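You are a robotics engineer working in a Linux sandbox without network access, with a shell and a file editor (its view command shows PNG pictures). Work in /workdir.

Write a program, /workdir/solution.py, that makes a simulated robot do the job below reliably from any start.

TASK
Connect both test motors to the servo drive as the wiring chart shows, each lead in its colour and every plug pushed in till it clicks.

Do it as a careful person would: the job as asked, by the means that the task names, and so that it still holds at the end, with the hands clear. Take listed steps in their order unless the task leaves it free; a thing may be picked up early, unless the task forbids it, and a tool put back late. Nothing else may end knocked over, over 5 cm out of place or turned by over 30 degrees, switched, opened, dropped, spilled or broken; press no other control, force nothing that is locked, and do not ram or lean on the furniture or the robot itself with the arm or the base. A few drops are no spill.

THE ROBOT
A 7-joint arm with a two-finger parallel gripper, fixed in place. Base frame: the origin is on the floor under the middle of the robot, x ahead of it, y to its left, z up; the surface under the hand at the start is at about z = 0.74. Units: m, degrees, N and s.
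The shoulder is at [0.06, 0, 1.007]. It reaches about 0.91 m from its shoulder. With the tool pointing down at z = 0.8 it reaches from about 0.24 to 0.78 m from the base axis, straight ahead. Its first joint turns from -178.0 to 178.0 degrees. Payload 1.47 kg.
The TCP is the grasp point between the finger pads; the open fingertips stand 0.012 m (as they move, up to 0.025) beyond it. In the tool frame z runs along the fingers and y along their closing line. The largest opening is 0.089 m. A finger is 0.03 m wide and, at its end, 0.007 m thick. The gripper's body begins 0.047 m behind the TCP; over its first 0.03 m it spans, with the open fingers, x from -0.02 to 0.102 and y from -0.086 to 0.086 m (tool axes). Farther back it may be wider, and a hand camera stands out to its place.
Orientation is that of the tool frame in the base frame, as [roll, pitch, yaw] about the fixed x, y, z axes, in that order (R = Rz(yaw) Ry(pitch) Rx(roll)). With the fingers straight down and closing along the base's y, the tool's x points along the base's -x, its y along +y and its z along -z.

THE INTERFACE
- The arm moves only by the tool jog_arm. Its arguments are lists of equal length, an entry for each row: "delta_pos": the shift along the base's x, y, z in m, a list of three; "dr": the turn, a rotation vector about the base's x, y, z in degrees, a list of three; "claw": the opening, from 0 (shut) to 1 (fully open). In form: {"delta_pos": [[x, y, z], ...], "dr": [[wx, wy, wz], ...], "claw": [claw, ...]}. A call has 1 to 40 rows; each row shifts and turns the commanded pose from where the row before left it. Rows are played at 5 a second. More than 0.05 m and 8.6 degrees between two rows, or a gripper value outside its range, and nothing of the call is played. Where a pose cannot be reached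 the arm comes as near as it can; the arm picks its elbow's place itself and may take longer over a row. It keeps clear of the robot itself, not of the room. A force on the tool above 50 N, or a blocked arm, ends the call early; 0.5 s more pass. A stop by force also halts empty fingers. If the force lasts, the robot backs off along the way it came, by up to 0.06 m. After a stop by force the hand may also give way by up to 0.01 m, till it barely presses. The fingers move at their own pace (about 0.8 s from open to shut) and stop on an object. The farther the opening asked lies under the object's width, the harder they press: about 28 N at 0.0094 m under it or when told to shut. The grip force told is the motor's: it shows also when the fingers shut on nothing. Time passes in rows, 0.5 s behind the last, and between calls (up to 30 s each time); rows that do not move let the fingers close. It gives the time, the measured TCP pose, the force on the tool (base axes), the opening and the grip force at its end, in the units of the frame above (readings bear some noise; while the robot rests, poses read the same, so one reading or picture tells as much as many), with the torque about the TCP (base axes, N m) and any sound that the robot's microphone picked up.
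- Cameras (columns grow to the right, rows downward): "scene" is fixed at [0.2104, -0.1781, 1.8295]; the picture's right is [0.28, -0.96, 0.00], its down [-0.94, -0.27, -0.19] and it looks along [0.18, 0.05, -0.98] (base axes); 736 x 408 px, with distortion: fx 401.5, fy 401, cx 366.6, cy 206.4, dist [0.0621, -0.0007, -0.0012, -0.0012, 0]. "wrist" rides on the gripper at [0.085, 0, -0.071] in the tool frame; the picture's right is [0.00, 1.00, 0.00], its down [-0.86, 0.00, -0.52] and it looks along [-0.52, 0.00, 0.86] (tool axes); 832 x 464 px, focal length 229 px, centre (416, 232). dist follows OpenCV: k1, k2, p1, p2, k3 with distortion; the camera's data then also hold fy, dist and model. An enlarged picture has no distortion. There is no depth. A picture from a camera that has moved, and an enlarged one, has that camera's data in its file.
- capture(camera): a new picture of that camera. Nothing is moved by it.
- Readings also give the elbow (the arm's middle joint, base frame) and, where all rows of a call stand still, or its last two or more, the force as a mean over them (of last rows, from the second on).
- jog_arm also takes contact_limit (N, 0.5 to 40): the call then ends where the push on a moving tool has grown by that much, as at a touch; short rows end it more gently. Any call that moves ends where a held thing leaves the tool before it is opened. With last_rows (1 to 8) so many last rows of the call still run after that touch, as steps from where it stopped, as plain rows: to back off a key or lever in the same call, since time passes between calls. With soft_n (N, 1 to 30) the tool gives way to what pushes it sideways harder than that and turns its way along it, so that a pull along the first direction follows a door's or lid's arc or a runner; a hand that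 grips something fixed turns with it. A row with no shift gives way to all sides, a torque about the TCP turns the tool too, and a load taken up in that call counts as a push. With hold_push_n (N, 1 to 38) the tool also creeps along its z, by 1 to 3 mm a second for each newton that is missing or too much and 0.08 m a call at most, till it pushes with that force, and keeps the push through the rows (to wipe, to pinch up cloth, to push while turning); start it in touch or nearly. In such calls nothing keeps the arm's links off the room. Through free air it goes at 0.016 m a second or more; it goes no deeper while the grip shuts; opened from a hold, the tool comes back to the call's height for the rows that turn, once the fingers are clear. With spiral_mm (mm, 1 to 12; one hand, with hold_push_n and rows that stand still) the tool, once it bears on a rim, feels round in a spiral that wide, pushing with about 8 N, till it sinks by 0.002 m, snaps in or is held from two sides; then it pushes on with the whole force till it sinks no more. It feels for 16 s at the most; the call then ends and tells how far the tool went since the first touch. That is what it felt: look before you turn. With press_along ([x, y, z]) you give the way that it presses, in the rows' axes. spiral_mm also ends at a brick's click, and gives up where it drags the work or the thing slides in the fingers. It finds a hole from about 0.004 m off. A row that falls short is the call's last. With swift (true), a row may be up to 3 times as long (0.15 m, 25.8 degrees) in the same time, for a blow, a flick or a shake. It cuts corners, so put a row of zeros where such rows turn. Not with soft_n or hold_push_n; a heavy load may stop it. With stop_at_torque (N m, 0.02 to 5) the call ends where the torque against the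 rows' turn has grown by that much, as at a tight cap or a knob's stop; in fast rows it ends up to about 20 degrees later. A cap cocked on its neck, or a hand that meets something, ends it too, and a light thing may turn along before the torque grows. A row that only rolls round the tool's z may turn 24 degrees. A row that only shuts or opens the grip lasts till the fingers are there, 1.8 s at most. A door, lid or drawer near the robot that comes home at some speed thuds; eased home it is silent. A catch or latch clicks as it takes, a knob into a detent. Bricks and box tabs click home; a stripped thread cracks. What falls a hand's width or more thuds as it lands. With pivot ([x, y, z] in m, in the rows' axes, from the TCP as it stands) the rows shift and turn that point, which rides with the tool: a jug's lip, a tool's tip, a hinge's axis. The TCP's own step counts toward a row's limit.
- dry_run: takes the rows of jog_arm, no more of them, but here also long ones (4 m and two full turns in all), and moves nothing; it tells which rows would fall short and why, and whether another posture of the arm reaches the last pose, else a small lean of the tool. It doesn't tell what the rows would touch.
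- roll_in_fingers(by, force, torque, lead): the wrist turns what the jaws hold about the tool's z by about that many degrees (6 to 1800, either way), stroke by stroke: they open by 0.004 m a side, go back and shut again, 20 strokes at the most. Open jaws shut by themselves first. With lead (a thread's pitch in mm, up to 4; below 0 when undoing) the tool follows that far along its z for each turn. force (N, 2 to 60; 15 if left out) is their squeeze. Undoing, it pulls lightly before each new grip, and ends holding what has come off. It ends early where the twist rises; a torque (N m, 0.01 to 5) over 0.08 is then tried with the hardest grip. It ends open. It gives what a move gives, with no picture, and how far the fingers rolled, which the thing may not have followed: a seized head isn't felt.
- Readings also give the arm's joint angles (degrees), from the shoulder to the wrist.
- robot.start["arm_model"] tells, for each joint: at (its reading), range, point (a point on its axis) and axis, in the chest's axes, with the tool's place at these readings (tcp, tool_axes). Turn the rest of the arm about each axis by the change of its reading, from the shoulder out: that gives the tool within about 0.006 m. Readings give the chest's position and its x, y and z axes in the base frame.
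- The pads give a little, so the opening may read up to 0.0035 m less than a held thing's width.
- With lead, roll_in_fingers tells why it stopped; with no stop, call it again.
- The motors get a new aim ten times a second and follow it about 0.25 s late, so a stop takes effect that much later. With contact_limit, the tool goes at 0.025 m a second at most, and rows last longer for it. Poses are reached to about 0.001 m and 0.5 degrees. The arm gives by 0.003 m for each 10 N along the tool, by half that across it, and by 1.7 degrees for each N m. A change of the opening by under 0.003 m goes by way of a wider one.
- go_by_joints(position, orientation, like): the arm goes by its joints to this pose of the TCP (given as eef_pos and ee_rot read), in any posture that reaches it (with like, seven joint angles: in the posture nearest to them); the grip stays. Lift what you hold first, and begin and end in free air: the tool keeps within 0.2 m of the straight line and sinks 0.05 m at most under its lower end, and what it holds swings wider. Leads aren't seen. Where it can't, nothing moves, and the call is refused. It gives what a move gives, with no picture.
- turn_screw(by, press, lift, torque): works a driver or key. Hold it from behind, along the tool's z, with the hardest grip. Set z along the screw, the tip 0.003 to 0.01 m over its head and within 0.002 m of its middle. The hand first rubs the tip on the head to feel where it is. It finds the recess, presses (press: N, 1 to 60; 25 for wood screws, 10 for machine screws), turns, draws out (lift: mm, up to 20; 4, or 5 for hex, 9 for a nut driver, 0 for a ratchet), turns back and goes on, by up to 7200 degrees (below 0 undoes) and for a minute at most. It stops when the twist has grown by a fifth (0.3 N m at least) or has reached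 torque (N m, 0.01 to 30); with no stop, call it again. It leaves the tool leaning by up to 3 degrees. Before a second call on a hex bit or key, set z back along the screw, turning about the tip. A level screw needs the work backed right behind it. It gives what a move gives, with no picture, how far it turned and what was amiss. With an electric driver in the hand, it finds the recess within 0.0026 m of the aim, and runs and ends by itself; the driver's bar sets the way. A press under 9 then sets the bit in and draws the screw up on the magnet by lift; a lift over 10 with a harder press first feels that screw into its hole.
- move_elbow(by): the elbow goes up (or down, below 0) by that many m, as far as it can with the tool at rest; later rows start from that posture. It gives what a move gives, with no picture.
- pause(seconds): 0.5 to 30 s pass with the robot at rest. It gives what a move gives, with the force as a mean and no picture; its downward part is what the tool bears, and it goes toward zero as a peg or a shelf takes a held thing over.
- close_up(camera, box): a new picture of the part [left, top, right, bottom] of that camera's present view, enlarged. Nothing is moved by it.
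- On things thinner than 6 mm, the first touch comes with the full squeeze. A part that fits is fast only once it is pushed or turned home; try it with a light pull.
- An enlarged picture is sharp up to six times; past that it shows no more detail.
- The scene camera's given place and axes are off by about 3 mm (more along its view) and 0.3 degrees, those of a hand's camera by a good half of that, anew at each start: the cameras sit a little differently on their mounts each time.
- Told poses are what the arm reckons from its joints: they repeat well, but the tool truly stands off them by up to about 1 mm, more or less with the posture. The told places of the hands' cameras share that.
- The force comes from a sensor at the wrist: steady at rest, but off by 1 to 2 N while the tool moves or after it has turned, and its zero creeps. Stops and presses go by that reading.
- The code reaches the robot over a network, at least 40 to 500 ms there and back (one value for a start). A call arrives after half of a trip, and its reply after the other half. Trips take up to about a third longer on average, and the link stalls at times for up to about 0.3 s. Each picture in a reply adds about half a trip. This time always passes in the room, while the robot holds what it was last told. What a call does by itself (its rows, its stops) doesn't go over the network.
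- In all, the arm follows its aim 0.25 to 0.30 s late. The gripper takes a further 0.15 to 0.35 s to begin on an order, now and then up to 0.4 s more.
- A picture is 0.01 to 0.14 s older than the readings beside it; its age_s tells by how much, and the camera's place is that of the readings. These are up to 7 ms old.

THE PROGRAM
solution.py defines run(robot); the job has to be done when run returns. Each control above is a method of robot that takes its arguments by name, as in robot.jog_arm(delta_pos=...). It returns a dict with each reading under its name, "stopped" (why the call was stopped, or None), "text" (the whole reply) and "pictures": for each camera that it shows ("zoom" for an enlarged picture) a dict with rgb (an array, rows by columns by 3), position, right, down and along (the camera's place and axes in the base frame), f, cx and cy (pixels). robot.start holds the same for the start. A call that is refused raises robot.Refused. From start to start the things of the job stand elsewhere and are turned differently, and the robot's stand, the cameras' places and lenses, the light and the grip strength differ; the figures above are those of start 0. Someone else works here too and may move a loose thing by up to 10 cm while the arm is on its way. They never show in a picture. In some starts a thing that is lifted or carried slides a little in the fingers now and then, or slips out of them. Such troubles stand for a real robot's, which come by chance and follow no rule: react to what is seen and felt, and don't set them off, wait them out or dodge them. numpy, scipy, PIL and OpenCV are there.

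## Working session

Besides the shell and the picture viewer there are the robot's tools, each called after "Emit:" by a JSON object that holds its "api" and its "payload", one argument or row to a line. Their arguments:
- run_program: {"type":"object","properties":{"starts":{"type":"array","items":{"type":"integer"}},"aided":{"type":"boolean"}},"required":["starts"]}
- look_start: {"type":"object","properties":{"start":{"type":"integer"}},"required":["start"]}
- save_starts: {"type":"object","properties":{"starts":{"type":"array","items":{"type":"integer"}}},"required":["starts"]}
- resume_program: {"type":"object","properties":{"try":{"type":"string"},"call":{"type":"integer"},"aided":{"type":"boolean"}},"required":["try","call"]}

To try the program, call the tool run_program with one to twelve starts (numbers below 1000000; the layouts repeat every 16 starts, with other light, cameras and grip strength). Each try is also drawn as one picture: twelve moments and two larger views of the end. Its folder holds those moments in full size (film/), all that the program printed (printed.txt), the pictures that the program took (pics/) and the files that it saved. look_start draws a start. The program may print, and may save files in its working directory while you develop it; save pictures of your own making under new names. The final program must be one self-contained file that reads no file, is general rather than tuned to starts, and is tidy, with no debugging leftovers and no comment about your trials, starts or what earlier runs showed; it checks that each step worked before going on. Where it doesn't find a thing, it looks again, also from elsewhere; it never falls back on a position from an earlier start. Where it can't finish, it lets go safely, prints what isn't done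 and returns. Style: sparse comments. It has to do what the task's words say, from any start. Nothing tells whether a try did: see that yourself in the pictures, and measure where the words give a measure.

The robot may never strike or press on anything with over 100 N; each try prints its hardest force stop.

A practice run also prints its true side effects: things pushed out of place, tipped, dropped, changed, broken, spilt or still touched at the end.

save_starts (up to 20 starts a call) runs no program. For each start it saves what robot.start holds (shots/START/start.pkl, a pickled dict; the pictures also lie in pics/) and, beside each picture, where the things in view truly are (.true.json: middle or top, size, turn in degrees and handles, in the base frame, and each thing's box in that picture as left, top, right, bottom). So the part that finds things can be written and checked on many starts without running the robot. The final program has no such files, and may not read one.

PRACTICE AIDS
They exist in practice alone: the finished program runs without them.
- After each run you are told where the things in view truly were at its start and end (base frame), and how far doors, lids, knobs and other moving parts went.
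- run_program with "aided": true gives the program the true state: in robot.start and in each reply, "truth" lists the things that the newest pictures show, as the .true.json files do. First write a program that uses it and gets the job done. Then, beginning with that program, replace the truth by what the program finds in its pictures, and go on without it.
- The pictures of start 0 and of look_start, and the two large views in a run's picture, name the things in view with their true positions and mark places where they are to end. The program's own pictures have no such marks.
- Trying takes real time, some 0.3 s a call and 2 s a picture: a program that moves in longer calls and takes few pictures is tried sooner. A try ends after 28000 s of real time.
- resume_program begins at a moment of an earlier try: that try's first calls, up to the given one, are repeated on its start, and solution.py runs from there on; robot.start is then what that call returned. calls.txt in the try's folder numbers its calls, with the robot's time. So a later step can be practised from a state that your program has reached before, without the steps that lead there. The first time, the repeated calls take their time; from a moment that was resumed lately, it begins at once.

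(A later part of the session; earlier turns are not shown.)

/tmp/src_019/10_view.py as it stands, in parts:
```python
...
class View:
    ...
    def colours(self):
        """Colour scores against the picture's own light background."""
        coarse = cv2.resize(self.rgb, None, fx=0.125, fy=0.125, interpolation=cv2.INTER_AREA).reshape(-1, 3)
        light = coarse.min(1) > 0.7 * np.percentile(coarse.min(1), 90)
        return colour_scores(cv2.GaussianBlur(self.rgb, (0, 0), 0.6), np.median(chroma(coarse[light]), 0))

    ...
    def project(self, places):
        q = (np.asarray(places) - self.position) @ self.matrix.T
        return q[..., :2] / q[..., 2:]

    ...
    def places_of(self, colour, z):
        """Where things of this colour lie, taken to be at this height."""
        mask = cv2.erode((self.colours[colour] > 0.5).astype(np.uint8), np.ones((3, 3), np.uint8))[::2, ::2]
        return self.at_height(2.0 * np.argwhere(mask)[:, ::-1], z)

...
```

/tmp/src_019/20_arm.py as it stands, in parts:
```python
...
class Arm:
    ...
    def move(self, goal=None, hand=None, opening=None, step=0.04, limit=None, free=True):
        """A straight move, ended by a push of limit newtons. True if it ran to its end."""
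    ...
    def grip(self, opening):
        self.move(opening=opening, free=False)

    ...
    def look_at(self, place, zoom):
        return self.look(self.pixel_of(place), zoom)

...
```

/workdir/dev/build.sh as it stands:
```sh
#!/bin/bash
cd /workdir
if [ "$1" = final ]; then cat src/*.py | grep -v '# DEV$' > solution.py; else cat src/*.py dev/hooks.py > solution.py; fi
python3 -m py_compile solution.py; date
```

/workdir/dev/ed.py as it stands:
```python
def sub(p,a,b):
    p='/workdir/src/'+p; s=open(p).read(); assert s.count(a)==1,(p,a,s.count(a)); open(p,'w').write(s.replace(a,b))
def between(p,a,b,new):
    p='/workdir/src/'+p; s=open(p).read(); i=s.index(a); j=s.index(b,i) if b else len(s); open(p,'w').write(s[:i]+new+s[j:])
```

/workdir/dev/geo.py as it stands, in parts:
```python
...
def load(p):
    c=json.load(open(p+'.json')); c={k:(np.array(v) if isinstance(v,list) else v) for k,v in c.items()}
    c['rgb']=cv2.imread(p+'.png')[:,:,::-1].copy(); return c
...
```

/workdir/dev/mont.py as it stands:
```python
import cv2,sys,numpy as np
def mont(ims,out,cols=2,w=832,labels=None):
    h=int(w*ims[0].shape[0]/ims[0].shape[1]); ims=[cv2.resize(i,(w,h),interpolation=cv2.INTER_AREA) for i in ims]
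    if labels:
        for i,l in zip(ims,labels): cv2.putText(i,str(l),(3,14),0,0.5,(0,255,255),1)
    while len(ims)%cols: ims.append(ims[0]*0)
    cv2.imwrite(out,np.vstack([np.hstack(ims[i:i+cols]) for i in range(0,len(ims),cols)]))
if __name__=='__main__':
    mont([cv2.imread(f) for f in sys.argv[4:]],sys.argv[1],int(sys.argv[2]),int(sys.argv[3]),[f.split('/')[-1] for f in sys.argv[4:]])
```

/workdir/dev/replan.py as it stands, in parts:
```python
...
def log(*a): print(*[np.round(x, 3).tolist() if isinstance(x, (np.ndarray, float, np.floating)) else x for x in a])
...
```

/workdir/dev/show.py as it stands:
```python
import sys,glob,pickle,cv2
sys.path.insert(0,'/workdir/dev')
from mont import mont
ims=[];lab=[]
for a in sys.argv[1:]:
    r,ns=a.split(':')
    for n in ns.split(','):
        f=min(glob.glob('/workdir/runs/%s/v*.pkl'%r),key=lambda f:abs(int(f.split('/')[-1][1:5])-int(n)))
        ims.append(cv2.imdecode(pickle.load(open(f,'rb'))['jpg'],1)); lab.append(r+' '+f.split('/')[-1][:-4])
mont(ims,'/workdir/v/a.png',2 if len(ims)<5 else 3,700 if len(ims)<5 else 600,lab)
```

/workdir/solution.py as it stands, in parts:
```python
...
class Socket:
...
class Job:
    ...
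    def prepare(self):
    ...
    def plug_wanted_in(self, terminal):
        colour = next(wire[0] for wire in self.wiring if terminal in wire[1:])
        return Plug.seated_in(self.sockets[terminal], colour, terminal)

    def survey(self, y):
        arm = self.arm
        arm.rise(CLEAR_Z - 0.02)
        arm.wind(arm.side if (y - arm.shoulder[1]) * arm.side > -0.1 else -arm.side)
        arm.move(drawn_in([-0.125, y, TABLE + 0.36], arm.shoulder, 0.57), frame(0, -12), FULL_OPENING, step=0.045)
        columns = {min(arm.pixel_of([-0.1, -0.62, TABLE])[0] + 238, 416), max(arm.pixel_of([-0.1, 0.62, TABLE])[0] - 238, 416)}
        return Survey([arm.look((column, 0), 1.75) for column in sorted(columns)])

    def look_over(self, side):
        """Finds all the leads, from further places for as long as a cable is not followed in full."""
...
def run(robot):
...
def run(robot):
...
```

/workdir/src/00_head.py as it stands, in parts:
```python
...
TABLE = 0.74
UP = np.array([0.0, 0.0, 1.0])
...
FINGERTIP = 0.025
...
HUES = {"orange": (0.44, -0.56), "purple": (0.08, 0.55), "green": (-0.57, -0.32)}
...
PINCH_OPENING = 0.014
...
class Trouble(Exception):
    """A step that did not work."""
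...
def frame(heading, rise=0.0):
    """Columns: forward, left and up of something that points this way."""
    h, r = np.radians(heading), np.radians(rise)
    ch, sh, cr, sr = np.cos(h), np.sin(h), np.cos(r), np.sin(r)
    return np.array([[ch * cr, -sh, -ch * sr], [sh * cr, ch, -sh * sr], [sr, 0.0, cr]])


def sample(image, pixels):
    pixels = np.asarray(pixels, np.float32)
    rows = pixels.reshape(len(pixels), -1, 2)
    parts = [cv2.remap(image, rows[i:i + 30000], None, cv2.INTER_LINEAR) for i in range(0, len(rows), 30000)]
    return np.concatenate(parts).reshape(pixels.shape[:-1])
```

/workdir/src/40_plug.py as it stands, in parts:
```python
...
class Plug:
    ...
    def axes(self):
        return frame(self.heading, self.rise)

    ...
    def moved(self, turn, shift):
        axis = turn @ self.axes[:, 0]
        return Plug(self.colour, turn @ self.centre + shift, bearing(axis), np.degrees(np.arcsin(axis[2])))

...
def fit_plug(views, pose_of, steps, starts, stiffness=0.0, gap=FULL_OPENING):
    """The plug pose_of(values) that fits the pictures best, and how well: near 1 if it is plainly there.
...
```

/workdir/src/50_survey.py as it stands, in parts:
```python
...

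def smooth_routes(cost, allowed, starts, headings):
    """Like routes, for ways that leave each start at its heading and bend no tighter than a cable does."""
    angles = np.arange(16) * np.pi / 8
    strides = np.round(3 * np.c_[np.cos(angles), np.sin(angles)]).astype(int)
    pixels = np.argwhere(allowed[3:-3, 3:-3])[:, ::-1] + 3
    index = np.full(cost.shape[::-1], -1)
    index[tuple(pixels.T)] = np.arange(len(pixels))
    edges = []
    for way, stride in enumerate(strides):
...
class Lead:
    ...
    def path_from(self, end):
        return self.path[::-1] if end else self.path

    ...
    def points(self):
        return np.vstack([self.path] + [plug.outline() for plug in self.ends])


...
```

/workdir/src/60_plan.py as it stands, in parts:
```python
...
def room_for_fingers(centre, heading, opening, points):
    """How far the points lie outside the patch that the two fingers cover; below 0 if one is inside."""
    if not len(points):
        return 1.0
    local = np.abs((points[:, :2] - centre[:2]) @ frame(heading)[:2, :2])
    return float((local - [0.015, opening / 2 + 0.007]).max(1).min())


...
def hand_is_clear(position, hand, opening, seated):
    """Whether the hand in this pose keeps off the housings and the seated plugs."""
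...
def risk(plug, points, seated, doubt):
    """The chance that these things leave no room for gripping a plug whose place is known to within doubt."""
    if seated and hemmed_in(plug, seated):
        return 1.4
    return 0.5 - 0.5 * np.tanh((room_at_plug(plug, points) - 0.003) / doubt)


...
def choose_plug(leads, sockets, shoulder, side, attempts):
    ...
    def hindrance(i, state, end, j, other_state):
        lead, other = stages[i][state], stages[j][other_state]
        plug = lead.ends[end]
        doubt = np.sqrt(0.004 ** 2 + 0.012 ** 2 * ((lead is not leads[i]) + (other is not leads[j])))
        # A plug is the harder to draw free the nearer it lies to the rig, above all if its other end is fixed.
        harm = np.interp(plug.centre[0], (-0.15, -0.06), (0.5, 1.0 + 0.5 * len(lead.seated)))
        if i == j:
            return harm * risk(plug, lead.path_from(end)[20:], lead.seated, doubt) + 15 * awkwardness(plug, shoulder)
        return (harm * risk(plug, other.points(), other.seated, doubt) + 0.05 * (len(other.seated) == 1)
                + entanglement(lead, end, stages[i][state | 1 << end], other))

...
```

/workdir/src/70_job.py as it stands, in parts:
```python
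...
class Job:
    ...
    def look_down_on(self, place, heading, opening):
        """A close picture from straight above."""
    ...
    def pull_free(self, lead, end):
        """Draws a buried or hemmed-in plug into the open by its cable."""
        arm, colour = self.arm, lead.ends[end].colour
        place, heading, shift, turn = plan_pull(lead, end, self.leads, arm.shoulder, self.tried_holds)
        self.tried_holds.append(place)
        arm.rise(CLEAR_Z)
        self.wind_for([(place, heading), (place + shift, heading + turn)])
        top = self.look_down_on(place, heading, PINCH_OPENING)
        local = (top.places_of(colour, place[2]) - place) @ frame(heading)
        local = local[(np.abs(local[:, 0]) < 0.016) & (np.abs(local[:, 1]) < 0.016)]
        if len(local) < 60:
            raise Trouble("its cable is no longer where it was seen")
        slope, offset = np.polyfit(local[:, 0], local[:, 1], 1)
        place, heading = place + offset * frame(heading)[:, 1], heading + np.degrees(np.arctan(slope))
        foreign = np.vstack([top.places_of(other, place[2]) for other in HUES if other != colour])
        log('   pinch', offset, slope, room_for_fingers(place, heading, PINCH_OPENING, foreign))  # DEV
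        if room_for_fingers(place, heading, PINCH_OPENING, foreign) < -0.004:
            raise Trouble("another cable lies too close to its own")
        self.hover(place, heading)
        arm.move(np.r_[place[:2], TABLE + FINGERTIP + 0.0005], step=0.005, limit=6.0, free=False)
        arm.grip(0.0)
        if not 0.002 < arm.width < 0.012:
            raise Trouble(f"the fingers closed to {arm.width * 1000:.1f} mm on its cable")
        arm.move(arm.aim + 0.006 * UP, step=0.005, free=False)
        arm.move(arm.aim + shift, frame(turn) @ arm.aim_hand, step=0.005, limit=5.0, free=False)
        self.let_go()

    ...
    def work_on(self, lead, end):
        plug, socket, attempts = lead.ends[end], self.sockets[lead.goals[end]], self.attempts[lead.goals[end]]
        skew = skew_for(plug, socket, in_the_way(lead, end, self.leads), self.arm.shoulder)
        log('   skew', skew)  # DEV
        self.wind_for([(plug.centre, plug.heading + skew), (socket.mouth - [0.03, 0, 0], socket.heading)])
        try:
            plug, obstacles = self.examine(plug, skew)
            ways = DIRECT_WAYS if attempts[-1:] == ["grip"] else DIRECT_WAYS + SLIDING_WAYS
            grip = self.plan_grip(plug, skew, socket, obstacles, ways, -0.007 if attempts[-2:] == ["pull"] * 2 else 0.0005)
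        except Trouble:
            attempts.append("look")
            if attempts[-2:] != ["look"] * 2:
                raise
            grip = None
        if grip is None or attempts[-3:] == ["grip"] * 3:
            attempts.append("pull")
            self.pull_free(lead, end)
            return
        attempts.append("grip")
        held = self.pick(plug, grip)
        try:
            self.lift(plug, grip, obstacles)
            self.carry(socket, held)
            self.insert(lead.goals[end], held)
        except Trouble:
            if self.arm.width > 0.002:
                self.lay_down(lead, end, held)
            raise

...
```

```bash
cd /workdir && python3 - <<'E'
exec(open('/workdir/dev/ed.py').read())
between('70_job.py','''        top = self.look_down_on(place, heading, PINCH_OPENING)
''','''        if room_for_fingers(place, heading, PINCH_OPENING, foreign) <''','''        left = frame(heading)[:, 1]
        views = [self.look_down_on(place + shift * left, heading, PINCH_OPENING)
                 for shift in (np.copysign(0.045, (arm.shoulder - place) @ left), 0.0)]
        place, heading = fit_cable(views, colour, place, heading)
        foreign = np.vstack([views[-1].places_of(other, place[2]) for other in HUES if other != colour])
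        log('   pinch', place, heading, room_for_fingers(place, heading, PINCH_OPENING, foreign))  # DEV
''')
sub('70_job.py','''place + shift * left, heading, PINCH_OPENING)
                 for shift in''','''place + aside * left, heading, PINCH_OPENING)
                 for aside in''')
sub('70_job.py','''        arm.move(np.r_[place[:2], TABLE + FINGERTIP + 0.0005], step=0.005, limit=6.0, free=False)
''','''        arm.move(np.r_[place[:2], FINGERTIP + max(place[2] - 0.012, TABLE + 0.0005)], step=0.005, limit=6.0, free=False)
''')
sub('70_job.py','''            if attempts[-2:] != ["look"] * 2:
''','''            if attempts[-3:] != ["look"] * 3 and sum(map(plug.resembles, self.phantoms)) < 2:
''')
sub('50_survey.py','''def smooth_routes(''','''def fit_cable(views, colour, place, heading):
    """The place and heading at which a cable passes near the given ones, on the bench or above it."""
    guesses = np.array(list(itertools.product(np.arange(-0.025, 0.0251, 0.001), np.arange(0.003, 0.06, 0.003), range(-36, 37, 4))))
    aside, height, turn = guesses.T
    places = np.r_[place[:2], TABLE] + np.outer(aside, frame(heading)[:, 1]) + np.outer(height, UP)
    ways = np.c_[np.cos(np.radians(heading + turn)), np.sin(np.radians(heading + turn)), 0 * turn]
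    stretches = places[:, None] + np.linspace(-0.015, 0.015, 9)[:, None] * ways[:, None]
    scores = []
    for view in views:
        ridge = cv2.GaussianBlur(view.colours[colour], (0, 0), 4) - cv2.GaussianBlur(view.colours[colour], (0, 0), 14)
        scores.append(sample(ridge, view.project(stretches)).mean(1))
    best = np.argmax(np.mean(scores, 0) - 5 * np.abs(aside) - height)
    log('   cable', guesses[best], np.array(scores)[:, best])  # DEV
    if np.min(scores, 0)[best] < 0.12:
        raise Trouble("its cable is no longer where it was seen")
    return places[best], heading + turn[best]


def smooth_routes(''')
sub('60_plan.py','''        return (harm * risk(plug, other.points(), other.seated, doubt) + 0.05 * (len(other.seated) == 1)
''','''        # Two cables that cross just behind a plug close up on it like scissors when its lead is moved.
        woven = lead is not leads[i] and other is leads[j] and cdist(leads[i].path_from(end)[:8], other.path).min() < 0.006
        return (harm * max(risk(plug, other.points(), other.seated, doubt), 0.7 * woven) + 0.05 * (len(other.seated) == 1)
''')
E
python3 dev/replan.py 019_start63:32 017_start47:32 | cut -c1-420; bash dev/build.sh; grep -n 'survey s0238\|survey s0053' -B3 runs/019_start49/log.txt runs/019_start63/log.txt | cut -c1-150; sed -n 48,56p runs/019_start63/calls.txt | cut -c1-100; grep -n "resume\|RESUME" -r dev/*.py | head
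```

```text
   plan {'X2': (0.48, 3.83), 'left PWR': (0.05, 3.37), 'X4': (0.52, 3.92), 'right PWR': (0.0, 2.74), 'left BRK': (0.42, 2.32), 'X1': (0.34, 2.48), 'X6': (0.0, 2.22), 'right BRK': (0.0, 2.11), 'X3': (0.09, 2.52), 'left ENC': (0.36, 2.62), 'X5': (0.0, 3.22), 'right ENC': (0.0, 3.15)}
0.5180165767669678
   plan {'X2': (0.48, 3.82), 'left PWR': (0.06, 3.91), 'X4': (0.47, 4.15), 'right PWR': (0.0, 2.93), 'X1': (0.35, 2.49), 'left BRK': (0.59, 2.53), 'X6': (0.0, 2.54), 'right BRK': (0.0, 2.32), 'left ENC': (0.37, 2.83), 'X3': (0.09, 2.86), 'X5': (0.0, 3.42), 'right ENC': (0.0, 3.36)}
0.47614264488220215
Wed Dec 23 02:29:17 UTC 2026
runs/019_start49/log.txt-96-    #51 jog t 84.0 [0.4575, 0.2708, 1.0997] F [0.0, 1.0, -0.3] w 0.0889 J [89, 28, -75, 77, 21, 105, 151] 
runs/019_start49/log.txt-97-    #52 look 0052_survey
runs/019_start49/log.txt-98-    #53 look 0053_survey
runs/019_start49/log.txt:99:   survey s0053 360/0.48 378/-0.06 370/0.24 382/0.05 374/-0.19 378/-0.35 set()
--
runs/019_start49/log.txt-435-    #236 jog t 419.9 [0.3595, 0.3681, 1.0998] F [0.6, -1.0, 0.7] w 0.0889 J [107, 32, -84, 78, 29, 108, 163] 
runs/019_start49/log.txt-436-    #237 look 0237_survey
runs/019_start49/log.txt-437-    #238 look 0238_survey
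runs/019_start49/log.txt:438:   survey s0238 364/0.25 390/0.30 386/0.00 376/0.08 386/0.06 376/-0.02 set()
--
runs/019_start63/log.txt-96-    #51 jog t 80.6 [0.4661, 0.1065, 1.1001] F [0.1, -0.6, 0.7] w 0.0888 J [-70, 22, 100, 93, -15, 100, -149] 
runs/019_start63/log.txt-97-    #52 look 0052_survey
runs/019_start63/log.txt-98-    #53 look 0053_survey
runs/019_start63/log.txt:99:   survey s0053 379/-0.06 374/-0.06 380/0.05 373/0.24 378/0.01 374/0.22 set()
48 76.0 s jog_arm
49 77.3 s jog_arm
50 78.7 s jog_arm
51 80.6 s jog_arm
52 80.7 s close_up
53 81.0 s close_up
54 85.8 s jog_arm
55 85.9 s close_up
56 87.3 s jog_arm
```

```bash
cd /workdir && sed -i 's/0.7 \* woven/0.9 * woven/' src/60_plan.py && cat > dev/resume.py <<'E'
# resume.py rundir call : DEV build whose prepare() restores the state of that run
import sys,glob,pickle,subprocess,numpy as np
r='/workdir/runs/'+sys.argv[1]; n=int(sys.argv[2])
subprocess.run(['bash','/workdir/dev/build.sh'])
num=lambda f:int(f.split('/')[-1][1:5])
v=pickle.load(open(min((f for f in glob.glob(r+'/v*survey.pkl') if num(f)>n),key=num),'rb'))
old=pickle.load(open(min((f for f in glob.glob(r+'/l[0-9]*.pkl') if num(f)>n),key=num),'rb'))
seated=[t for g,p,ends in old for c,_,h,t in ends if t is not None]
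mouths=next(l for l in open(r+'/log.txt') if l.startswith('mouths'))[7:].strip()
open('/workdir/solution.py','a').write(f'''
def _prep(self):
    arm=self.arm; arm.turn=np.array({v['turn'].tolist()}); arm.origin=np.array({v['origin'].tolist()}); arm.camera_shift=np.array({v['shift'].tolist()})
    arm.aim,arm.aim_hand=arm.position,arm.hand
    self.wiring=[('orange', 0, 4), ('orange', 6, 9), ('purple', 1, 3), ('purple', 8, 10), ('green', 2, 5), ('green', 7, 11)]
    self.sockets=[Socket(np.array(m),0.0,k in (0,4,6,9)) for k,m in enumerate({mouths})]
    log('mouths', np.array([s.mouth for s in self.sockets]))
    self.seated={{k:self.plug_wanted_in(k) for k in {seated}}}
Job.prepare=_prep
_ns=Job.next_step; _cnt=[0]
def _next(self,side):
    _cnt[0]+=1
    if _cnt[0]>{int(sys.argv[3]) if len(sys.argv)>3 else 999}:
        self.look_over(side); log('WORK end end [0]'); return None
    return _ns(self,side)
Job.next_step=_next
''')
E
python3 dev/resume.py 019_start63 50 2
```

```text
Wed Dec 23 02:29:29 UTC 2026
```

Emit:
{"api": "resume_program", "payload": {
  "try": "019_start63",
  "call": 50
}}

```text
start 63: the program ran to its end; ended at 197 s after 81 calls; force stops 0; side effects: none; picture: runs/020_start63/film.png
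truly, at the start (base frame, m): purple brake lead middle [0.346, 0.193, 0.744]; purple plug middle [0.471, 0.2, 0.747], turned -106.0 degrees; purple plug middle [0.447, 0.12, 0.746], turned -108.0 degrees; orange power lead middle [0.398, 0.247, 0.746]; orange plug middle [0.493, 0.325, 0.748], turned -69.0 degrees; orange plug middle [0.522, 0.25, 0.748], turned -69.0 degrees; green encoder lead middle [0.409, -0.02, 0.743]; green plug middle [0.512, 0.048, 0.746], turned -75.0 degrees; green plug middle [0.533, -0.029, 0.746], turned -75.0 degrees; orange power lead middle [0.342, -0.105, 0.746]; orange plug middle [0.461, -0.07, 0.749], turned -92.0 degrees; orange plug middle [0.456, -0.151, 0.748], turned -93.0 degrees; green encoder lead middle [0.391, -0.431, 0.743]; green plug middle [0.504, -0.381, 0.746], turned -85.0 degrees; green plug middle [0.512, -0.46, 0.746], turned -85.0 degrees; purple brake lead middle [0.362, -0.28, 0.743]
truly, at the end (base frame, m): purple brake lead middle [0.462, 0.138, 0.763]; purple plug middle [0.573, 0.222, 0.782], turned -90.0 degrees; purple plug middle [0.573, 0.062, 0.782], turned -90.0 degrees; orange power lead middle [0.391, 0.21, 0.746]; orange plug middle [0.438, 0.318, 0.748], turned -45.0 degrees; orange plug middle [0.458, 0.3, 0.748], turned -16.0 degrees; green encoder lead middle [0.409, -0.02, 0.743]; green plug middle [0.512, 0.048, 0.746], turned -75.0 degrees; green plug middle [0.533, -0.029, 0.746], turned -75.0 degrees; orange power lead middle [0.342, -0.105, 0.746]; orange plug middle [0.461, -0.07, 0.749], turned -92.0 degrees; orange plug middle [0.456, -0.151, 0.748], turned -93.0 degrees; green encoder lead middle [0.391, -0.431, 0.743]; green plug middle [0.504, -0.381, 0.746], turned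 -85.0 degrees; green plug middle [0.512, -0.46, 0.746], turned -85.0 degrees; purple brake lead middle [0.425, -0.207, 0.754]
Not plugged in: left PWR, left ENC, X2, X3, X4, X5, right PWR, right BRK, right ENC.
```

```bash
cd /workdir; python3 dev/sum.py 20; grep -E 'slid|inhand|held moved|examine' runs/020_start63/log.txt | cut -c1-170; python3 dev/resume.py 019_start49 234 3
```

```text
start63 FAIL #81 surveys 4  P:lBRK(slide #11) P:X6 E:end <<s0081 #81 left PWR, left ENC, X2, X3, X4, X5, right PWR, rig>>
    #8 look 0008_examine
   examine [-0.1057, 0.2833, 0.747] 3.7 -0.2 score 0.82 
   slide 0.054
    #13 look 0013_slide
   slid -0.054 0.0 [-0.003, 0.0059, 0.0] 3.2274 0.886
    #17 look 0017_slide
   slid -0.037 0.0059 [-0.0195, 0.0033, 0.0] 6.1892 0.998
    #21 look 0021_slide
   slid -0.0366 0.0033 [-0.0008, 0.0009, 0.0] 3.2488 0.8356
    #23 look 0023_slide
   slid -0.0166 -0.0 [-0.0124, -0.0002, 0.0] 6.3917 0.9565
    #27 look 0027_slide
   slid -0.0124 -0.0002 [-0.0083, -0.0004, 0.0] 0.1169 0.8915
    #31 look 0031_slide
   slid -0.0083 -0.0004 [-0.0081, -0.0004, 0.0] 0.3316 0.8773
    #35 look 0035_slide
   slid -0.0081 -0.0004 [-0.0074, -0.0001, 0.0] 0.1551 0.872
    #39 look 0039_slide
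   slid -0.0074 -0.0001 [-0.0063, -0.0002, 0.0] 0.0049 0.8599
   inhand [-0.0412, 0.2845, 0.7829] 0.2 -1.0 score 0.82 
   held moved [0.0003, -0.0004, 0.0004] 0.0332 -0.855
    #65 look 0065_examine
   examine [-0.1175, -0.1601, 0.7468] 8.9 1.1 score 0.8 
   inhand [-0.0408, -0.1255, 0.7825] 0.0 -0.6 score 0.83 
   held moved [-0.0002, -0.0004, -0.0002] 1.2465 0.5951
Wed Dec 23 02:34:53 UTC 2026
```

Emit:
{"api": "resume_program", "payload": {
  "try": "019_start49",
  "call": 234
}}

```text
start 49: the program ran to its end; ended at 545 s after 77 calls; force stops 0; side effects: none; picture: runs/021_start49/film.png
truly, at the start (base frame, m): purple brake lead middle [0.093, 0.535, 0.743]; purple plug middle [0.193, 0.609, 0.746], turned -73.0 degrees; purple plug middle [0.217, 0.532, 0.746], turned -73.0 degrees; orange power lead middle [0.005, 0.651, 0.744]; orange plug middle [0.108, 0.719, 0.748], turned -76.0 degrees; orange plug middle [0.128, 0.641, 0.748], turned -76.0 degrees; green encoder lead middle [0.239, 0.356, 0.744]; green plug middle [0.3, 0.467, 0.746], turned -48.0 degrees; green plug middle [0.354, 0.4, 0.747], turned -49.0 degrees; orange power lead middle [0.296, 0.321, 0.745]; orange plug middle [0.402, 0.387, 0.748], turned -77.0 degrees; orange plug middle [0.418, 0.309, 0.748], turned -77.0 degrees; green encoder lead middle [0.445, 0.076, 0.743]; green plug middle [0.521, 0.175, 0.746], turned -55.0 degrees; green plug middle [0.564, 0.108, 0.746], turned -57.0 degrees; purple brake lead middle [0.484, 0.176, 0.744]
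truly, at the end (base frame, m): purple brake lead middle [0.19, 0.534, 0.762]; purple plug middle [0.212, 0.669, 0.782], turned -45.0 degrees; purple plug middle [0.325, 0.556, 0.782], turned -45.0 degrees; orange power lead middle [0.005, 0.651, 0.744]; orange plug middle [0.108, 0.719, 0.748], turned -76.0 degrees; orange plug middle [0.128, 0.641, 0.748], turned -76.0 degrees; green encoder lead middle [0.248, 0.485, 0.766]; green plug middle [0.248, 0.633, 0.782], turned -44.0 degrees; green plug middle [0.396, 0.485, 0.782], turned -45.0 degrees; orange power lead middle [0.43, 0.301, 0.767]; orange plug middle [0.432, 0.449, 0.782], turned -44.0 degrees; orange plug middle [0.579, 0.301, 0.782], turned -47.0 degrees; green encoder lead middle [0.545, 0.127, 0.754]; green plug middle [0.507, 0.236, 0.746], turned -14.0 degrees; green plug middle [0.651, 0.23, 0.782], turned -45.0 degrees; purple brake lead middle [0.48, 0.244, 0.763]
Not plugged in: left PWR, X2, X5.
```

```bash
cd /workdir; python3 dev/sum.py 21; grep -E '   (cable|pinch|pull)' runs/021_start49/log.txt | cut -c1-170; python3 dev/show.py 020_start63:13,17,21,23,27,39
```

```text
start49 FAIL #77 surveys 5  O:X4(pull s0006) O:X4 G:rENC E:end <<s0077 #77 left PWR, X2, X5.>>
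   pull 0.0151 [-0.0699, -0.0188, 0.743] 48.7753 [-0.1363, -0.0496, 0.0] 22.5165 5 0.0016 0.0274 694.5479
   cable [0.01, 0.051, 4.0] [0.32749998569488525, 0.31439998745918274]
   pinch [-0.0774, -0.0123, 0.791] 52.7753 0.0079
```

View /workdir/v/a.png

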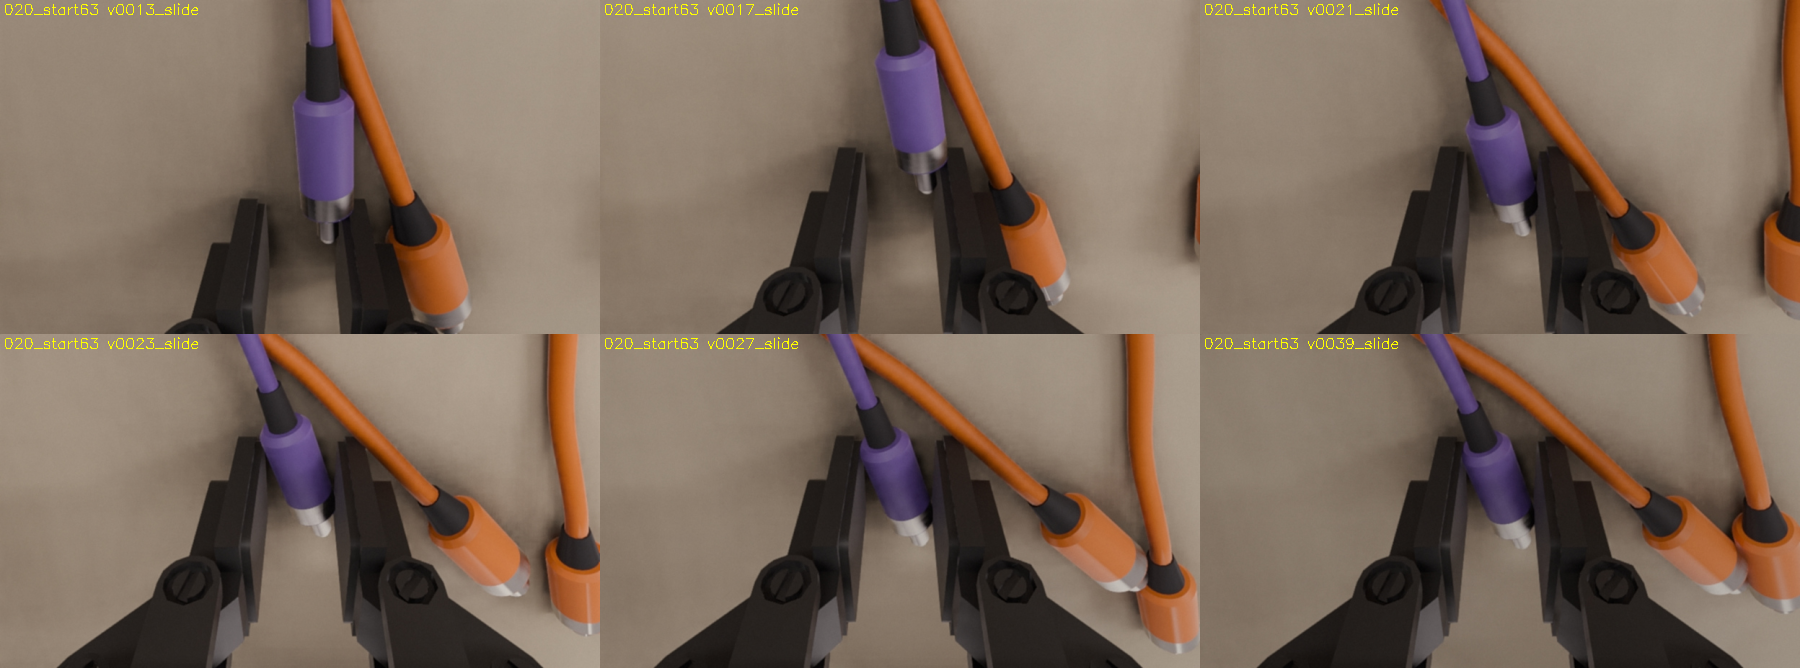

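```bash
cd /workdir && python3 - <<'E'
exec(open('/workdir/dev/ed.py').read())
between('70_job.py','''        for _ in range(8):
            along, aside''','''        if abs((plug.centre + offset''','''        for stride in range(8):
            now, score = fit_plug([arm.look_at(plug.centre, 2.5)], plug.nudged, (0.003, 0.002, 5.0), starts)
            log('   slid', (now.centre - plug.centre) @ axes, now.heading - plug.heading, score)  # DEV
            if score > 0.3 and np.linalg.norm(now.centre - plug.centre) > 0.003:
                plug = now
                if stride and hand_is_clear(arm.aim, grip.hand, grip.opening + 0.02, self.seated.values()):
                    arm.grip(grip.opening + 0.02)
                    arm.grip(grip.opening + 0.005)
            along, aside, _ = (plug.centre + offset - arm.aim) @ axes
            shifts = aside * axes[:, 1], np.clip(along, -0.02, 0.02) * axes[:, 0]
            if abs(along) < 0.002 + 0.001 * stride:
                break
            if not all(arm.move(arm.aim + shift, step=0.003, limit=5.0, free=False) for shift in shifts):
                break
''')
E
bash dev/build.sh
```

```text
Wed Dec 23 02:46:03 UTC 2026
```

Emit:
{"api": "run_program", "payload": {
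  "starts": [79,95,73,65,66,84,71,74]
}}

```text
start 79: the program ran to its end; ended at 608 s after 371 calls; force stops 0; side effects: none; picture: runs/022_start79/film.png
truly, at the start (base frame, m): purple brake lead middle [0.346, 0.193, 0.744]; purple plug middle [0.471, 0.2, 0.747], turned -106.0 degrees; purple plug middle [0.447, 0.12, 0.746], turned -108.0 degrees; orange power lead middle [0.398, 0.247, 0.746]; orange plug middle [0.493, 0.325, 0.748], turned -69.0 degrees; orange plug middle [0.522, 0.25, 0.748], turned -69.0 degrees; green encoder lead middle [0.409, -0.02, 0.743]; green plug middle [0.512, 0.048, 0.746], turned -75.0 degrees; green plug middle [0.533, -0.029, 0.746], turned -75.0 degrees; orange power lead middle [0.342, -0.105, 0.746]; orange plug middle [0.461, -0.07, 0.749], turned -92.0 degrees; orange plug middle [0.456, -0.151, 0.748], turned -93.0 degrees; green encoder lead middle [0.391, -0.431, 0.743]; green plug middle [0.504, -0.381, 0.746], turned -85.0 degrees; green plug middle [0.512, -0.46, 0.746], turned -85.0 degrees; purple brake lead middle [0.362, -0.28, 0.743]
truly, at the end (base frame, m): purple brake lead middle [0.461, 0.143, 0.766]; purple plug middle [0.573, 0.222, 0.782], turned -90.0 degrees; purple plug middle [0.573, 0.062, 0.782], turned -91.0 degrees; orange power lead middle [0.476, 0.142, 0.767]; orange plug middle [0.573, 0.272, 0.782], turned -89.0 degrees; orange plug middle [0.573, 0.013, 0.782], turned -91.0 degrees; green encoder lead middle [0.468, 0.067, 0.762]; green plug middle [0.573, -0.038, 0.782], turned -90.0 degrees; orange power lead middle [0.467, -0.192, 0.767]; orange plug middle [0.573, -0.088, 0.782], turned -90.0 degrees; orange plug middle [0.573, -0.298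, 0.782], turned -91.0 degrees; green encoder lead middle [0.475, -0.267, 0.771]; green plug middle [0.573, -0.138, 0.782], turned -90.0 degrees; green plug middle [0.573, -0.398, 0.782], turned -91.0 degrees; purple brake lead middle [0.462, -0.266, 0.762]; purple plug middle [0.573, -0.188, 0.782], turned -90.0 degrees
All twelve plugs have clicked in as the chart shows.

start 95: the program ran to its end; ended at 769 s after 378 calls; force stops 0; side effects: none; picture: runs/022_start95/film.png
truly, at the start (base frame, m): purple brake lead middle [0.346, 0.193, 0.744]; purple plug middle [0.471, 0.2, 0.747], turned -106.0 degrees; purple plug middle [0.447, 0.12, 0.746], turned -108.0 degrees; orange power lead middle [0.398, 0.247, 0.746]; orange plug middle [0.493, 0.325, 0.748], turned -69.0 degrees; orange plug middle [0.522, 0.25, 0.748], turned -69.0 degrees; green encoder lead middle [0.409, -0.02, 0.743]; green plug middle [0.512, 0.048, 0.746], turned -75.0 degrees; green plug middle [0.533, -0.029, 0.746], turned -75.0 degrees; orange power lead middle [0.342, -0.105, 0.746]; orange plug middle [0.461, -0.07, 0.749], turned -92.0 degrees; orange plug middle [0.456, -0.151, 0.748], turned -93.0 degrees; green encoder lead middle [0.391, -0.431, 0.743]; green plug middle [0.504, -0.381, 0.746], turned -85.0 degrees; green plug middle [0.512, -0.46, 0.746], turned -85.0 degrees; purple brake lead middle [0.362, -0.28, 0.743]
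truly, at the end (base frame, m): purple brake lead middle [0.461, 0.144, 0.766]; purple plug middle [0.573, 0.222, 0.782], turned -90.0 degrees; purple plug middle [0.573, 0.062, 0.782], turned -91.0 degrees; orange power lead middle [0.476, 0.143, 0.766]; orange plug middle [0.573, 0.272, 0.782], turned -89.0 degrees; orange plug middle [0.573, 0.013, 0.782], turned -92.0 degrees; green encoder lead middle [0.468, 0.067, 0.762]; green plug middle [0.573, 0.172, 0.782], turned -90.0 degrees; green plug middle [0.573, -0.038, 0.782], turned -90.0 degrees; orange power lead middle [0.467, -0.192, 0.766]; orange plug middle [0.573, -0.088, 0.782], turned -90.0 degrees; orange plug middle [0.573, -0.297, 0.782], turned -91.0 degrees; green encoder lead middle [0.475, -0.268, 0.771]; green plug middle [0.573, -0.138, 0.782], turned -90.0 degrees; green plug middle [0.573, -0.398, 0.782], turned -90.0 degrees; purple brake lead middle [0.462, -0.267, 0.762]
All twelve plugs have clicked in as the chart shows.

start 73: the program ran to its end; ended at 772 s after 389 calls; force stops 0; side effects: none; picture: runs/022_start73/film.png
truly, at the start (base frame, m): purple brake lead middle [0.14, 0.37, 0.743]; purple plug middle [0.186, 0.485, 0.746], turned -41.0 degrees; purple plug middle [0.247, 0.433, 0.746], turned -41.0 degrees; orange power lead middle [0.023, 0.548, 0.744]; orange plug middle [0.11, 0.636, 0.748], turned -64.0 degrees; orange plug middle [0.146, 0.564, 0.748], turned -64.0 degrees; green encoder lead middle [0.319, 0.336, 0.743]; green plug middle [0.334, 0.459, 0.746], turned -26.0 degrees; green plug middle [0.406, 0.424, 0.746], turned -26.0 degrees; orange power lead middle [0.37, 0.241, 0.744]; orange plug middle [0.415, 0.358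, 0.748], turned -36.0 degrees; orange plug middle [0.472, 0.307, 0.748], turned -41.0 degrees; green encoder lead middle [0.604, 0.042, 0.745]; green plug middle [0.628, 0.158, 0.747], turned -33.0 degrees; green plug middle [0.7, 0.127, 0.746], turned -30.0 degrees; purple brake lead middle [0.531, 0.099, 0.745]
truly, at the end (base frame, m): purple brake lead middle [0.214, 0.514, 0.771]; purple plug middle [0.248, 0.633, 0.782], turned -45.0 degrees; purple plug middle [0.361, 0.52, 0.782], turned -45.0 degrees; orange power lead middle [0.236, 0.506, 0.768]; orange plug middle [0.213, 0.668, 0.782], turned -43.0 degrees; orange plug middle [0.395, 0.485, 0.782], turned -47.0 degrees; green encoder lead middle [0.283, 0.448, 0.764]; green plug middle [0.283, 0.597, 0.782], turned -43.0 degrees; green plug middle [0.431, 0.45, 0.782], turned -45.0 degrees; orange power lead middle [0.466, 0.265, 0.765]; orange plug middle [0.467, 0.414, 0.782], turned -44.0 degrees; orange plug middle [0.615, 0.266, 0.782], turned -46.0 degrees; green encoder lead middle [0.526, 0.218, 0.769]; green plug middle [0.502, 0.379, 0.782], turned -45.0 degrees; green plug middle [0.686, 0.195, 0.782], turned -45.0 degrees; purple brake lead middle [0.516, 0.208, 0.763]
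All twelve plugs have clicked in as the chart shows.

start 65: the program ran to its end; ended at 639 s after 398 calls; force stops 0; side effects: none; picture: runs/022_start65/film.png
truly, at the start (base frame, m): purple brake lead middle [0.093, 0.535, 0.743]; purple plug middle [0.193, 0.609, 0.746], turned -73.0 degrees; purple plug middle [0.217, 0.532, 0.746], turned -73.0 degrees; orange power lead middle [0.005, 0.651, 0.744]; orange plug middle [0.108, 0.719, 0.748], turned -76.0 degrees; orange plug middle [0.128, 0.641, 0.748], turned -76.0 degrees; green encoder lead middle [0.239, 0.356, 0.744]; green plug middle [0.3, 0.467, 0.746], turned -48.0 degrees; green plug middle [0.354, 0.4, 0.747], turned -49.0 degrees; orange power lead middle [0.296, 0.321, 0.745]; orange plug middle [0.402, 0.387, 0.748], turned -77.0 degrees; orange plug middle [0.418, 0.309, 0.748], turned -77.0 degrees; green encoder lead middle [0.445, 0.076, 0.743]; green plug middle [0.521, 0.175, 0.746], turned -55.0 degrees; green plug middle [0.564, 0.108, 0.746], turned -57.0 degrees; purple brake lead middle [0.484, 0.176, 0.744]
truly, at the end (base frame, m): purple brake lead middle [0.185, 0.539, 0.763]; purple plug middle [0.212, 0.668, 0.782], turned -45.0 degrees; purple plug middle [0.325, 0.556, 0.782], turned -45.0 degrees; orange power lead middle [0.204, 0.541, 0.764]; orange plug middle [0.177, 0.703, 0.782], turned -44.0 degrees; orange plug middle [0.361, 0.52, 0.782], turned -46.0 degrees; green encoder lead middle [0.239, 0.502, 0.768]; green plug middle [0.248, 0.633, 0.782], turned -45.0 degrees; green plug middle [0.396, 0.485, 0.782], turned -45.0 degrees; orange power lead middle [0.431, 0.299, 0.766]; orange plug middle [0.432, 0.449, 0.782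], turned -43.0 degrees; orange plug middle [0.58, 0.301, 0.781], turned -46.0 degrees; green encoder lead middle [0.491, 0.252, 0.773]; green plug middle [0.467, 0.414, 0.782], turned -45.0 degrees; green plug middle [0.651, 0.23, 0.782], turned -45.0 degrees; purple brake lead middle [0.48, 0.244, 0.762]
All twelve plugs have clicked in as the chart shows.

start 66: the program ran to its end; ended at 583 s after 330 calls; force stops 0; side effects: none; picture: runs/022_start66/film.png
truly, at the start (base frame, m): purple brake lead middle [0.306, -0.044, 0.743]; purple plug middle [0.405, 0.031, 0.746], turned -72.0 degrees; purple plug middle [0.431, -0.045, 0.746], turned -72.0 degrees; orange power lead middle [0.284, 0.186, 0.744]; orange plug middle [0.399, 0.231, 0.748], turned -88.0 degrees; orange plug middle [0.402, 0.151, 0.748], turned -88.0 degrees; green encoder lead middle [0.409, -0.002, 0.747]; green plug middle [0.529, -0.007, 0.746], turned -109.0 degrees; green plug middle [0.503, -0.083, 0.746], turned -109.0 degrees; orange power lead middle [0.364, -0.235, 0.744]; orange plug middle [0.459, -0.156, 0.748], turned -69.0 degrees; orange plug middle [0.488, -0.231, 0.748], turned -69.0 degrees; green encoder lead middle [0.416, -0.413, 0.744]; green plug middle [0.54, -0.423, 0.746], turned -113.0 degrees; green plug middle [0.508, -0.497, 0.746], turned -115.0 degrees; purple brake lead middle [0.327, -0.364, 0.743]
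truly, at the end (base frame, m): purple brake lead middle [0.462, 0.092, 0.762]; purple plug middle [0.573, 0.172, 0.782], turned -90.0 degrees; purple plug middle [0.573, 0.012, 0.782], turned -90.0 degrees; orange power lead middle [0.476, 0.093, 0.77]; orange plug middle [0.573, 0.222, 0.782], turned -90.0 degrees; orange plug middle [0.573, -0.037, 0.782], turned -91.0 degrees; green encoder lead middle [0.468, 0.02, 0.763]; green plug middle [0.573, 0.122, 0.782], turned -90.0 degrees; green plug middle [0.573, -0.088, 0.782], turned -90.0 degrees; orange power lead middle [0.468, -0.232, 0.769]; orange plug middle [0.573, -0.138, 0.782], turned -90.0 degrees; orange plug middle [0.573, -0.347, 0.782], turned -91.0 degrees; green encoder lead middle [0.489, -0.323, 0.77]; green plug middle [0.573, -0.188, 0.782], turned -90.0 degrees; green plug middle [0.573, -0.447, 0.782], turned -91.0 degrees; purple brake lead middle [0.472, -0.328, 0.773]
All twelve plugs have clicked in as the chart shows.

start 84: the program ran to its end; ended at 821 s after 401 calls; force stops 0; side effects: none; picture: runs/022_start84/film.png
truly, at the start (base frame, m): purple brake lead middle [0.125, 0.609, 0.749]; purple plug middle [0.232, 0.668, 0.746], turned -81.0 degrees; purple plug middle [0.245, 0.589, 0.746], turned -81.0 degrees; orange power lead middle [0.113, 0.429, 0.744]; orange plug middle [0.115, 0.552, 0.748], turned -20.0 degrees; orange plug middle [0.19, 0.525, 0.748], turned -20.0 degrees; green encoder lead middle [0.238, 0.47, 0.743]; green plug middle [0.333, 0.558, 0.746], turned -74.0 degrees; green plug middle [0.354, 0.481, 0.746], turned -74.0 degrees; orange power lead middle [0.376, 0.334, 0.744]; orange plug middle [0.421, 0.449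, 0.748], turned -40.0 degrees; orange plug middle [0.482, 0.397, 0.748], turned -40.0 degrees; green encoder lead middle [0.487, 0.169, 0.745]; green plug middle [0.597, 0.227, 0.746], turned -80.0 degrees; green plug middle [0.609, 0.148, 0.746], turned -80.0 degrees; purple brake lead middle [0.444, 0.198, 0.744]
truly, at the end (base frame, m): purple brake lead middle [0.225, 0.57, 0.763]; purple plug middle [0.248, 0.704, 0.782], turned -45.0 degrees; purple plug middle [0.361, 0.591, 0.782], turned -45.0 degrees; orange power lead middle [0.235, 0.577, 0.773]; orange plug middle [0.213, 0.739, 0.781], turned -43.0 degrees; orange plug middle [0.396, 0.556, 0.782], turned -46.0 degrees; green encoder lead middle [0.289, 0.515, 0.762]; green plug middle [0.283, 0.669, 0.782], turned -45.0 degrees; green plug middle [0.432, 0.52, 0.782], turned -45.0 degrees; orange power lead middle [0.465, 0.337, 0.762]; orange plug middle [0.467, 0.485, 0.782], turned -44.0 degrees; orange plug middle [0.614, 0.337, 0.781], turned -48.0 degrees; green encoder lead middle [0.527, 0.289, 0.765]; green plug middle [0.503, 0.449, 0.782], turned -43.0 degrees; green plug middle [0.686, 0.266, 0.782], turned -46.0 degrees; purple brake lead middle [0.52, 0.276, 0.764]
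All twelve plugs have clicked in as the chart shows.

start 71: the program ran to its end; ended at 572 s after 352 calls; force stops 0; side effects: none; picture: runs/022_start71/film.png
truly, at the start (base frame, m): purple brake lead middle [0.411, -0.003, 0.744]; purple plug middle [0.52, 0.043, 0.746], turned -88.0 degrees; purple plug middle [0.537, -0.031, 0.746], turned -88.0 degrees; orange power lead middle [0.397, 0.215, 0.744]; orange plug middle [0.516, 0.245, 0.748], turned -95.0 degrees; orange plug middle [0.51, 0.166, 0.748], turned -95.0 degrees; green encoder lead middle [0.42, -0.024, 0.743]; green plug middle [0.544, -0.001, 0.746], turned -99.0 degrees; green plug middle [0.528, -0.079, 0.746], turned -96.0 degrees; orange power lead middle [0.407, -0.124, 0.744]; orange plug middle [0.53, -0.132, 0.748], turned -113.0 degrees; orange plug middle [0.499, -0.206, 0.748], turned -113.0 degrees; green encoder lead middle [0.424, -0.534, 0.743]; green plug middle [0.516, -0.45, 0.746], turned -66.0 degrees; green plug middle [0.548, -0.523, 0.746], turned -66.0 degrees; purple brake lead middle [0.309, -0.239, 0.743]
truly, at the end (base frame, m): purple brake lead middle [0.466, 0.072, 0.764]; purple plug middle [0.573, 0.172, 0.782], turned -90.0 degrees; purple plug middle [0.573, 0.012, 0.782], turned -90.0 degrees; orange power lead middle [0.475, 0.093, 0.771]; orange plug middle [0.573, 0.222, 0.782], turned -89.0 degrees; orange plug middle [0.573, -0.037, 0.782], turned -91.0 degrees; green encoder lead middle [0.47, 0.033, 0.764]; green plug middle [0.573, 0.122, 0.782], turned -90.0 degrees; green plug middle [0.573, -0.088, 0.782], turned -91.0 degrees; orange power lead middle [0.467, -0.243, 0.766]; orange plug middle [0.573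, -0.138, 0.782], turned -90.0 degrees; orange plug middle [0.573, -0.348, 0.782], turned -90.0 degrees; green encoder lead middle [0.475, -0.318, 0.771]; green plug middle [0.573, -0.188, 0.782], turned -89.0 degrees; green plug middle [0.573, -0.448, 0.782], turned -90.0 degrees; purple brake lead middle [0.462, -0.318, 0.762]
All twelve plugs have clicked in as the chart shows.

start 74: the program ran to its end; ended at 558 s after 355 calls; force stops 0; side effects: none; picture: runs/022_start74/film.png
truly, at the start (base frame, m): purple brake lead middle [0.293, 0.158, 0.743]; purple plug middle [0.411, 0.199, 0.746], turned -90.0 degrees; purple plug middle [0.411, 0.119, 0.746], turned -90.0 degrees; orange power lead middle [0.35, 0.374, 0.744]; orange plug middle [0.463, 0.423, 0.748], turned -85.0 degrees; orange plug middle [0.469, 0.344, 0.748], turned -85.0 degrees; green encoder lead middle [0.39, 0.164, 0.746]; green plug middle [0.511, 0.174, 0.746], turned -104.0 degrees; green plug middle [0.491, 0.096, 0.746], turned -104.0 degrees; orange power lead middle [0.411, -0.046, 0.745]; orange plug middle [0.524, 0.005, 0.748], turned -85.0 degrees; orange plug middle [0.531, -0.075, 0.748], turned -85.0 degrees; green encoder lead middle [0.367, -0.389, 0.743]; green plug middle [0.445, -0.292, 0.746], turned -57.0 degrees; green plug middle [0.488, -0.36, 0.746], turned -57.0 degrees; purple brake lead middle [0.317, -0.118, 0.743]
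truly, at the end (base frame, m): purple brake lead middle [0.461, 0.243, 0.765]; purple plug middle [0.573, 0.322, 0.782], turned -90.0 degrees; purple plug middle [0.573, 0.162, 0.782], turned -90.0 degrees; orange power lead middle [0.477, 0.243, 0.766]; orange plug middle [0.573, 0.372, 0.782], turned -89.0 degrees; orange plug middle [0.573, 0.113, 0.782], turned -91.0 degrees; green encoder lead middle [0.469, 0.168, 0.761]; green plug middle [0.573, 0.272, 0.782], turned -90.0 degrees; green plug middle [0.573, 0.062, 0.782], turned -90.0 degrees; orange power lead middle [0.468, -0.104, 0.765]; orange plug middle [0.573, 0.011, 0.782], turned -87.0 degrees; orange plug middle [0.573, -0.198, 0.781], turned -89.0 degrees; green encoder lead middle [0.475, -0.167, 0.77]; green plug middle [0.573, -0.038, 0.782], turned -90.0 degrees; green plug middle [0.573, -0.297, 0.782], turned -91.0 degrees; purple brake lead middle [0.465, -0.154, 0.766]
All twelve plugs have clicked in as the chart shows.
```

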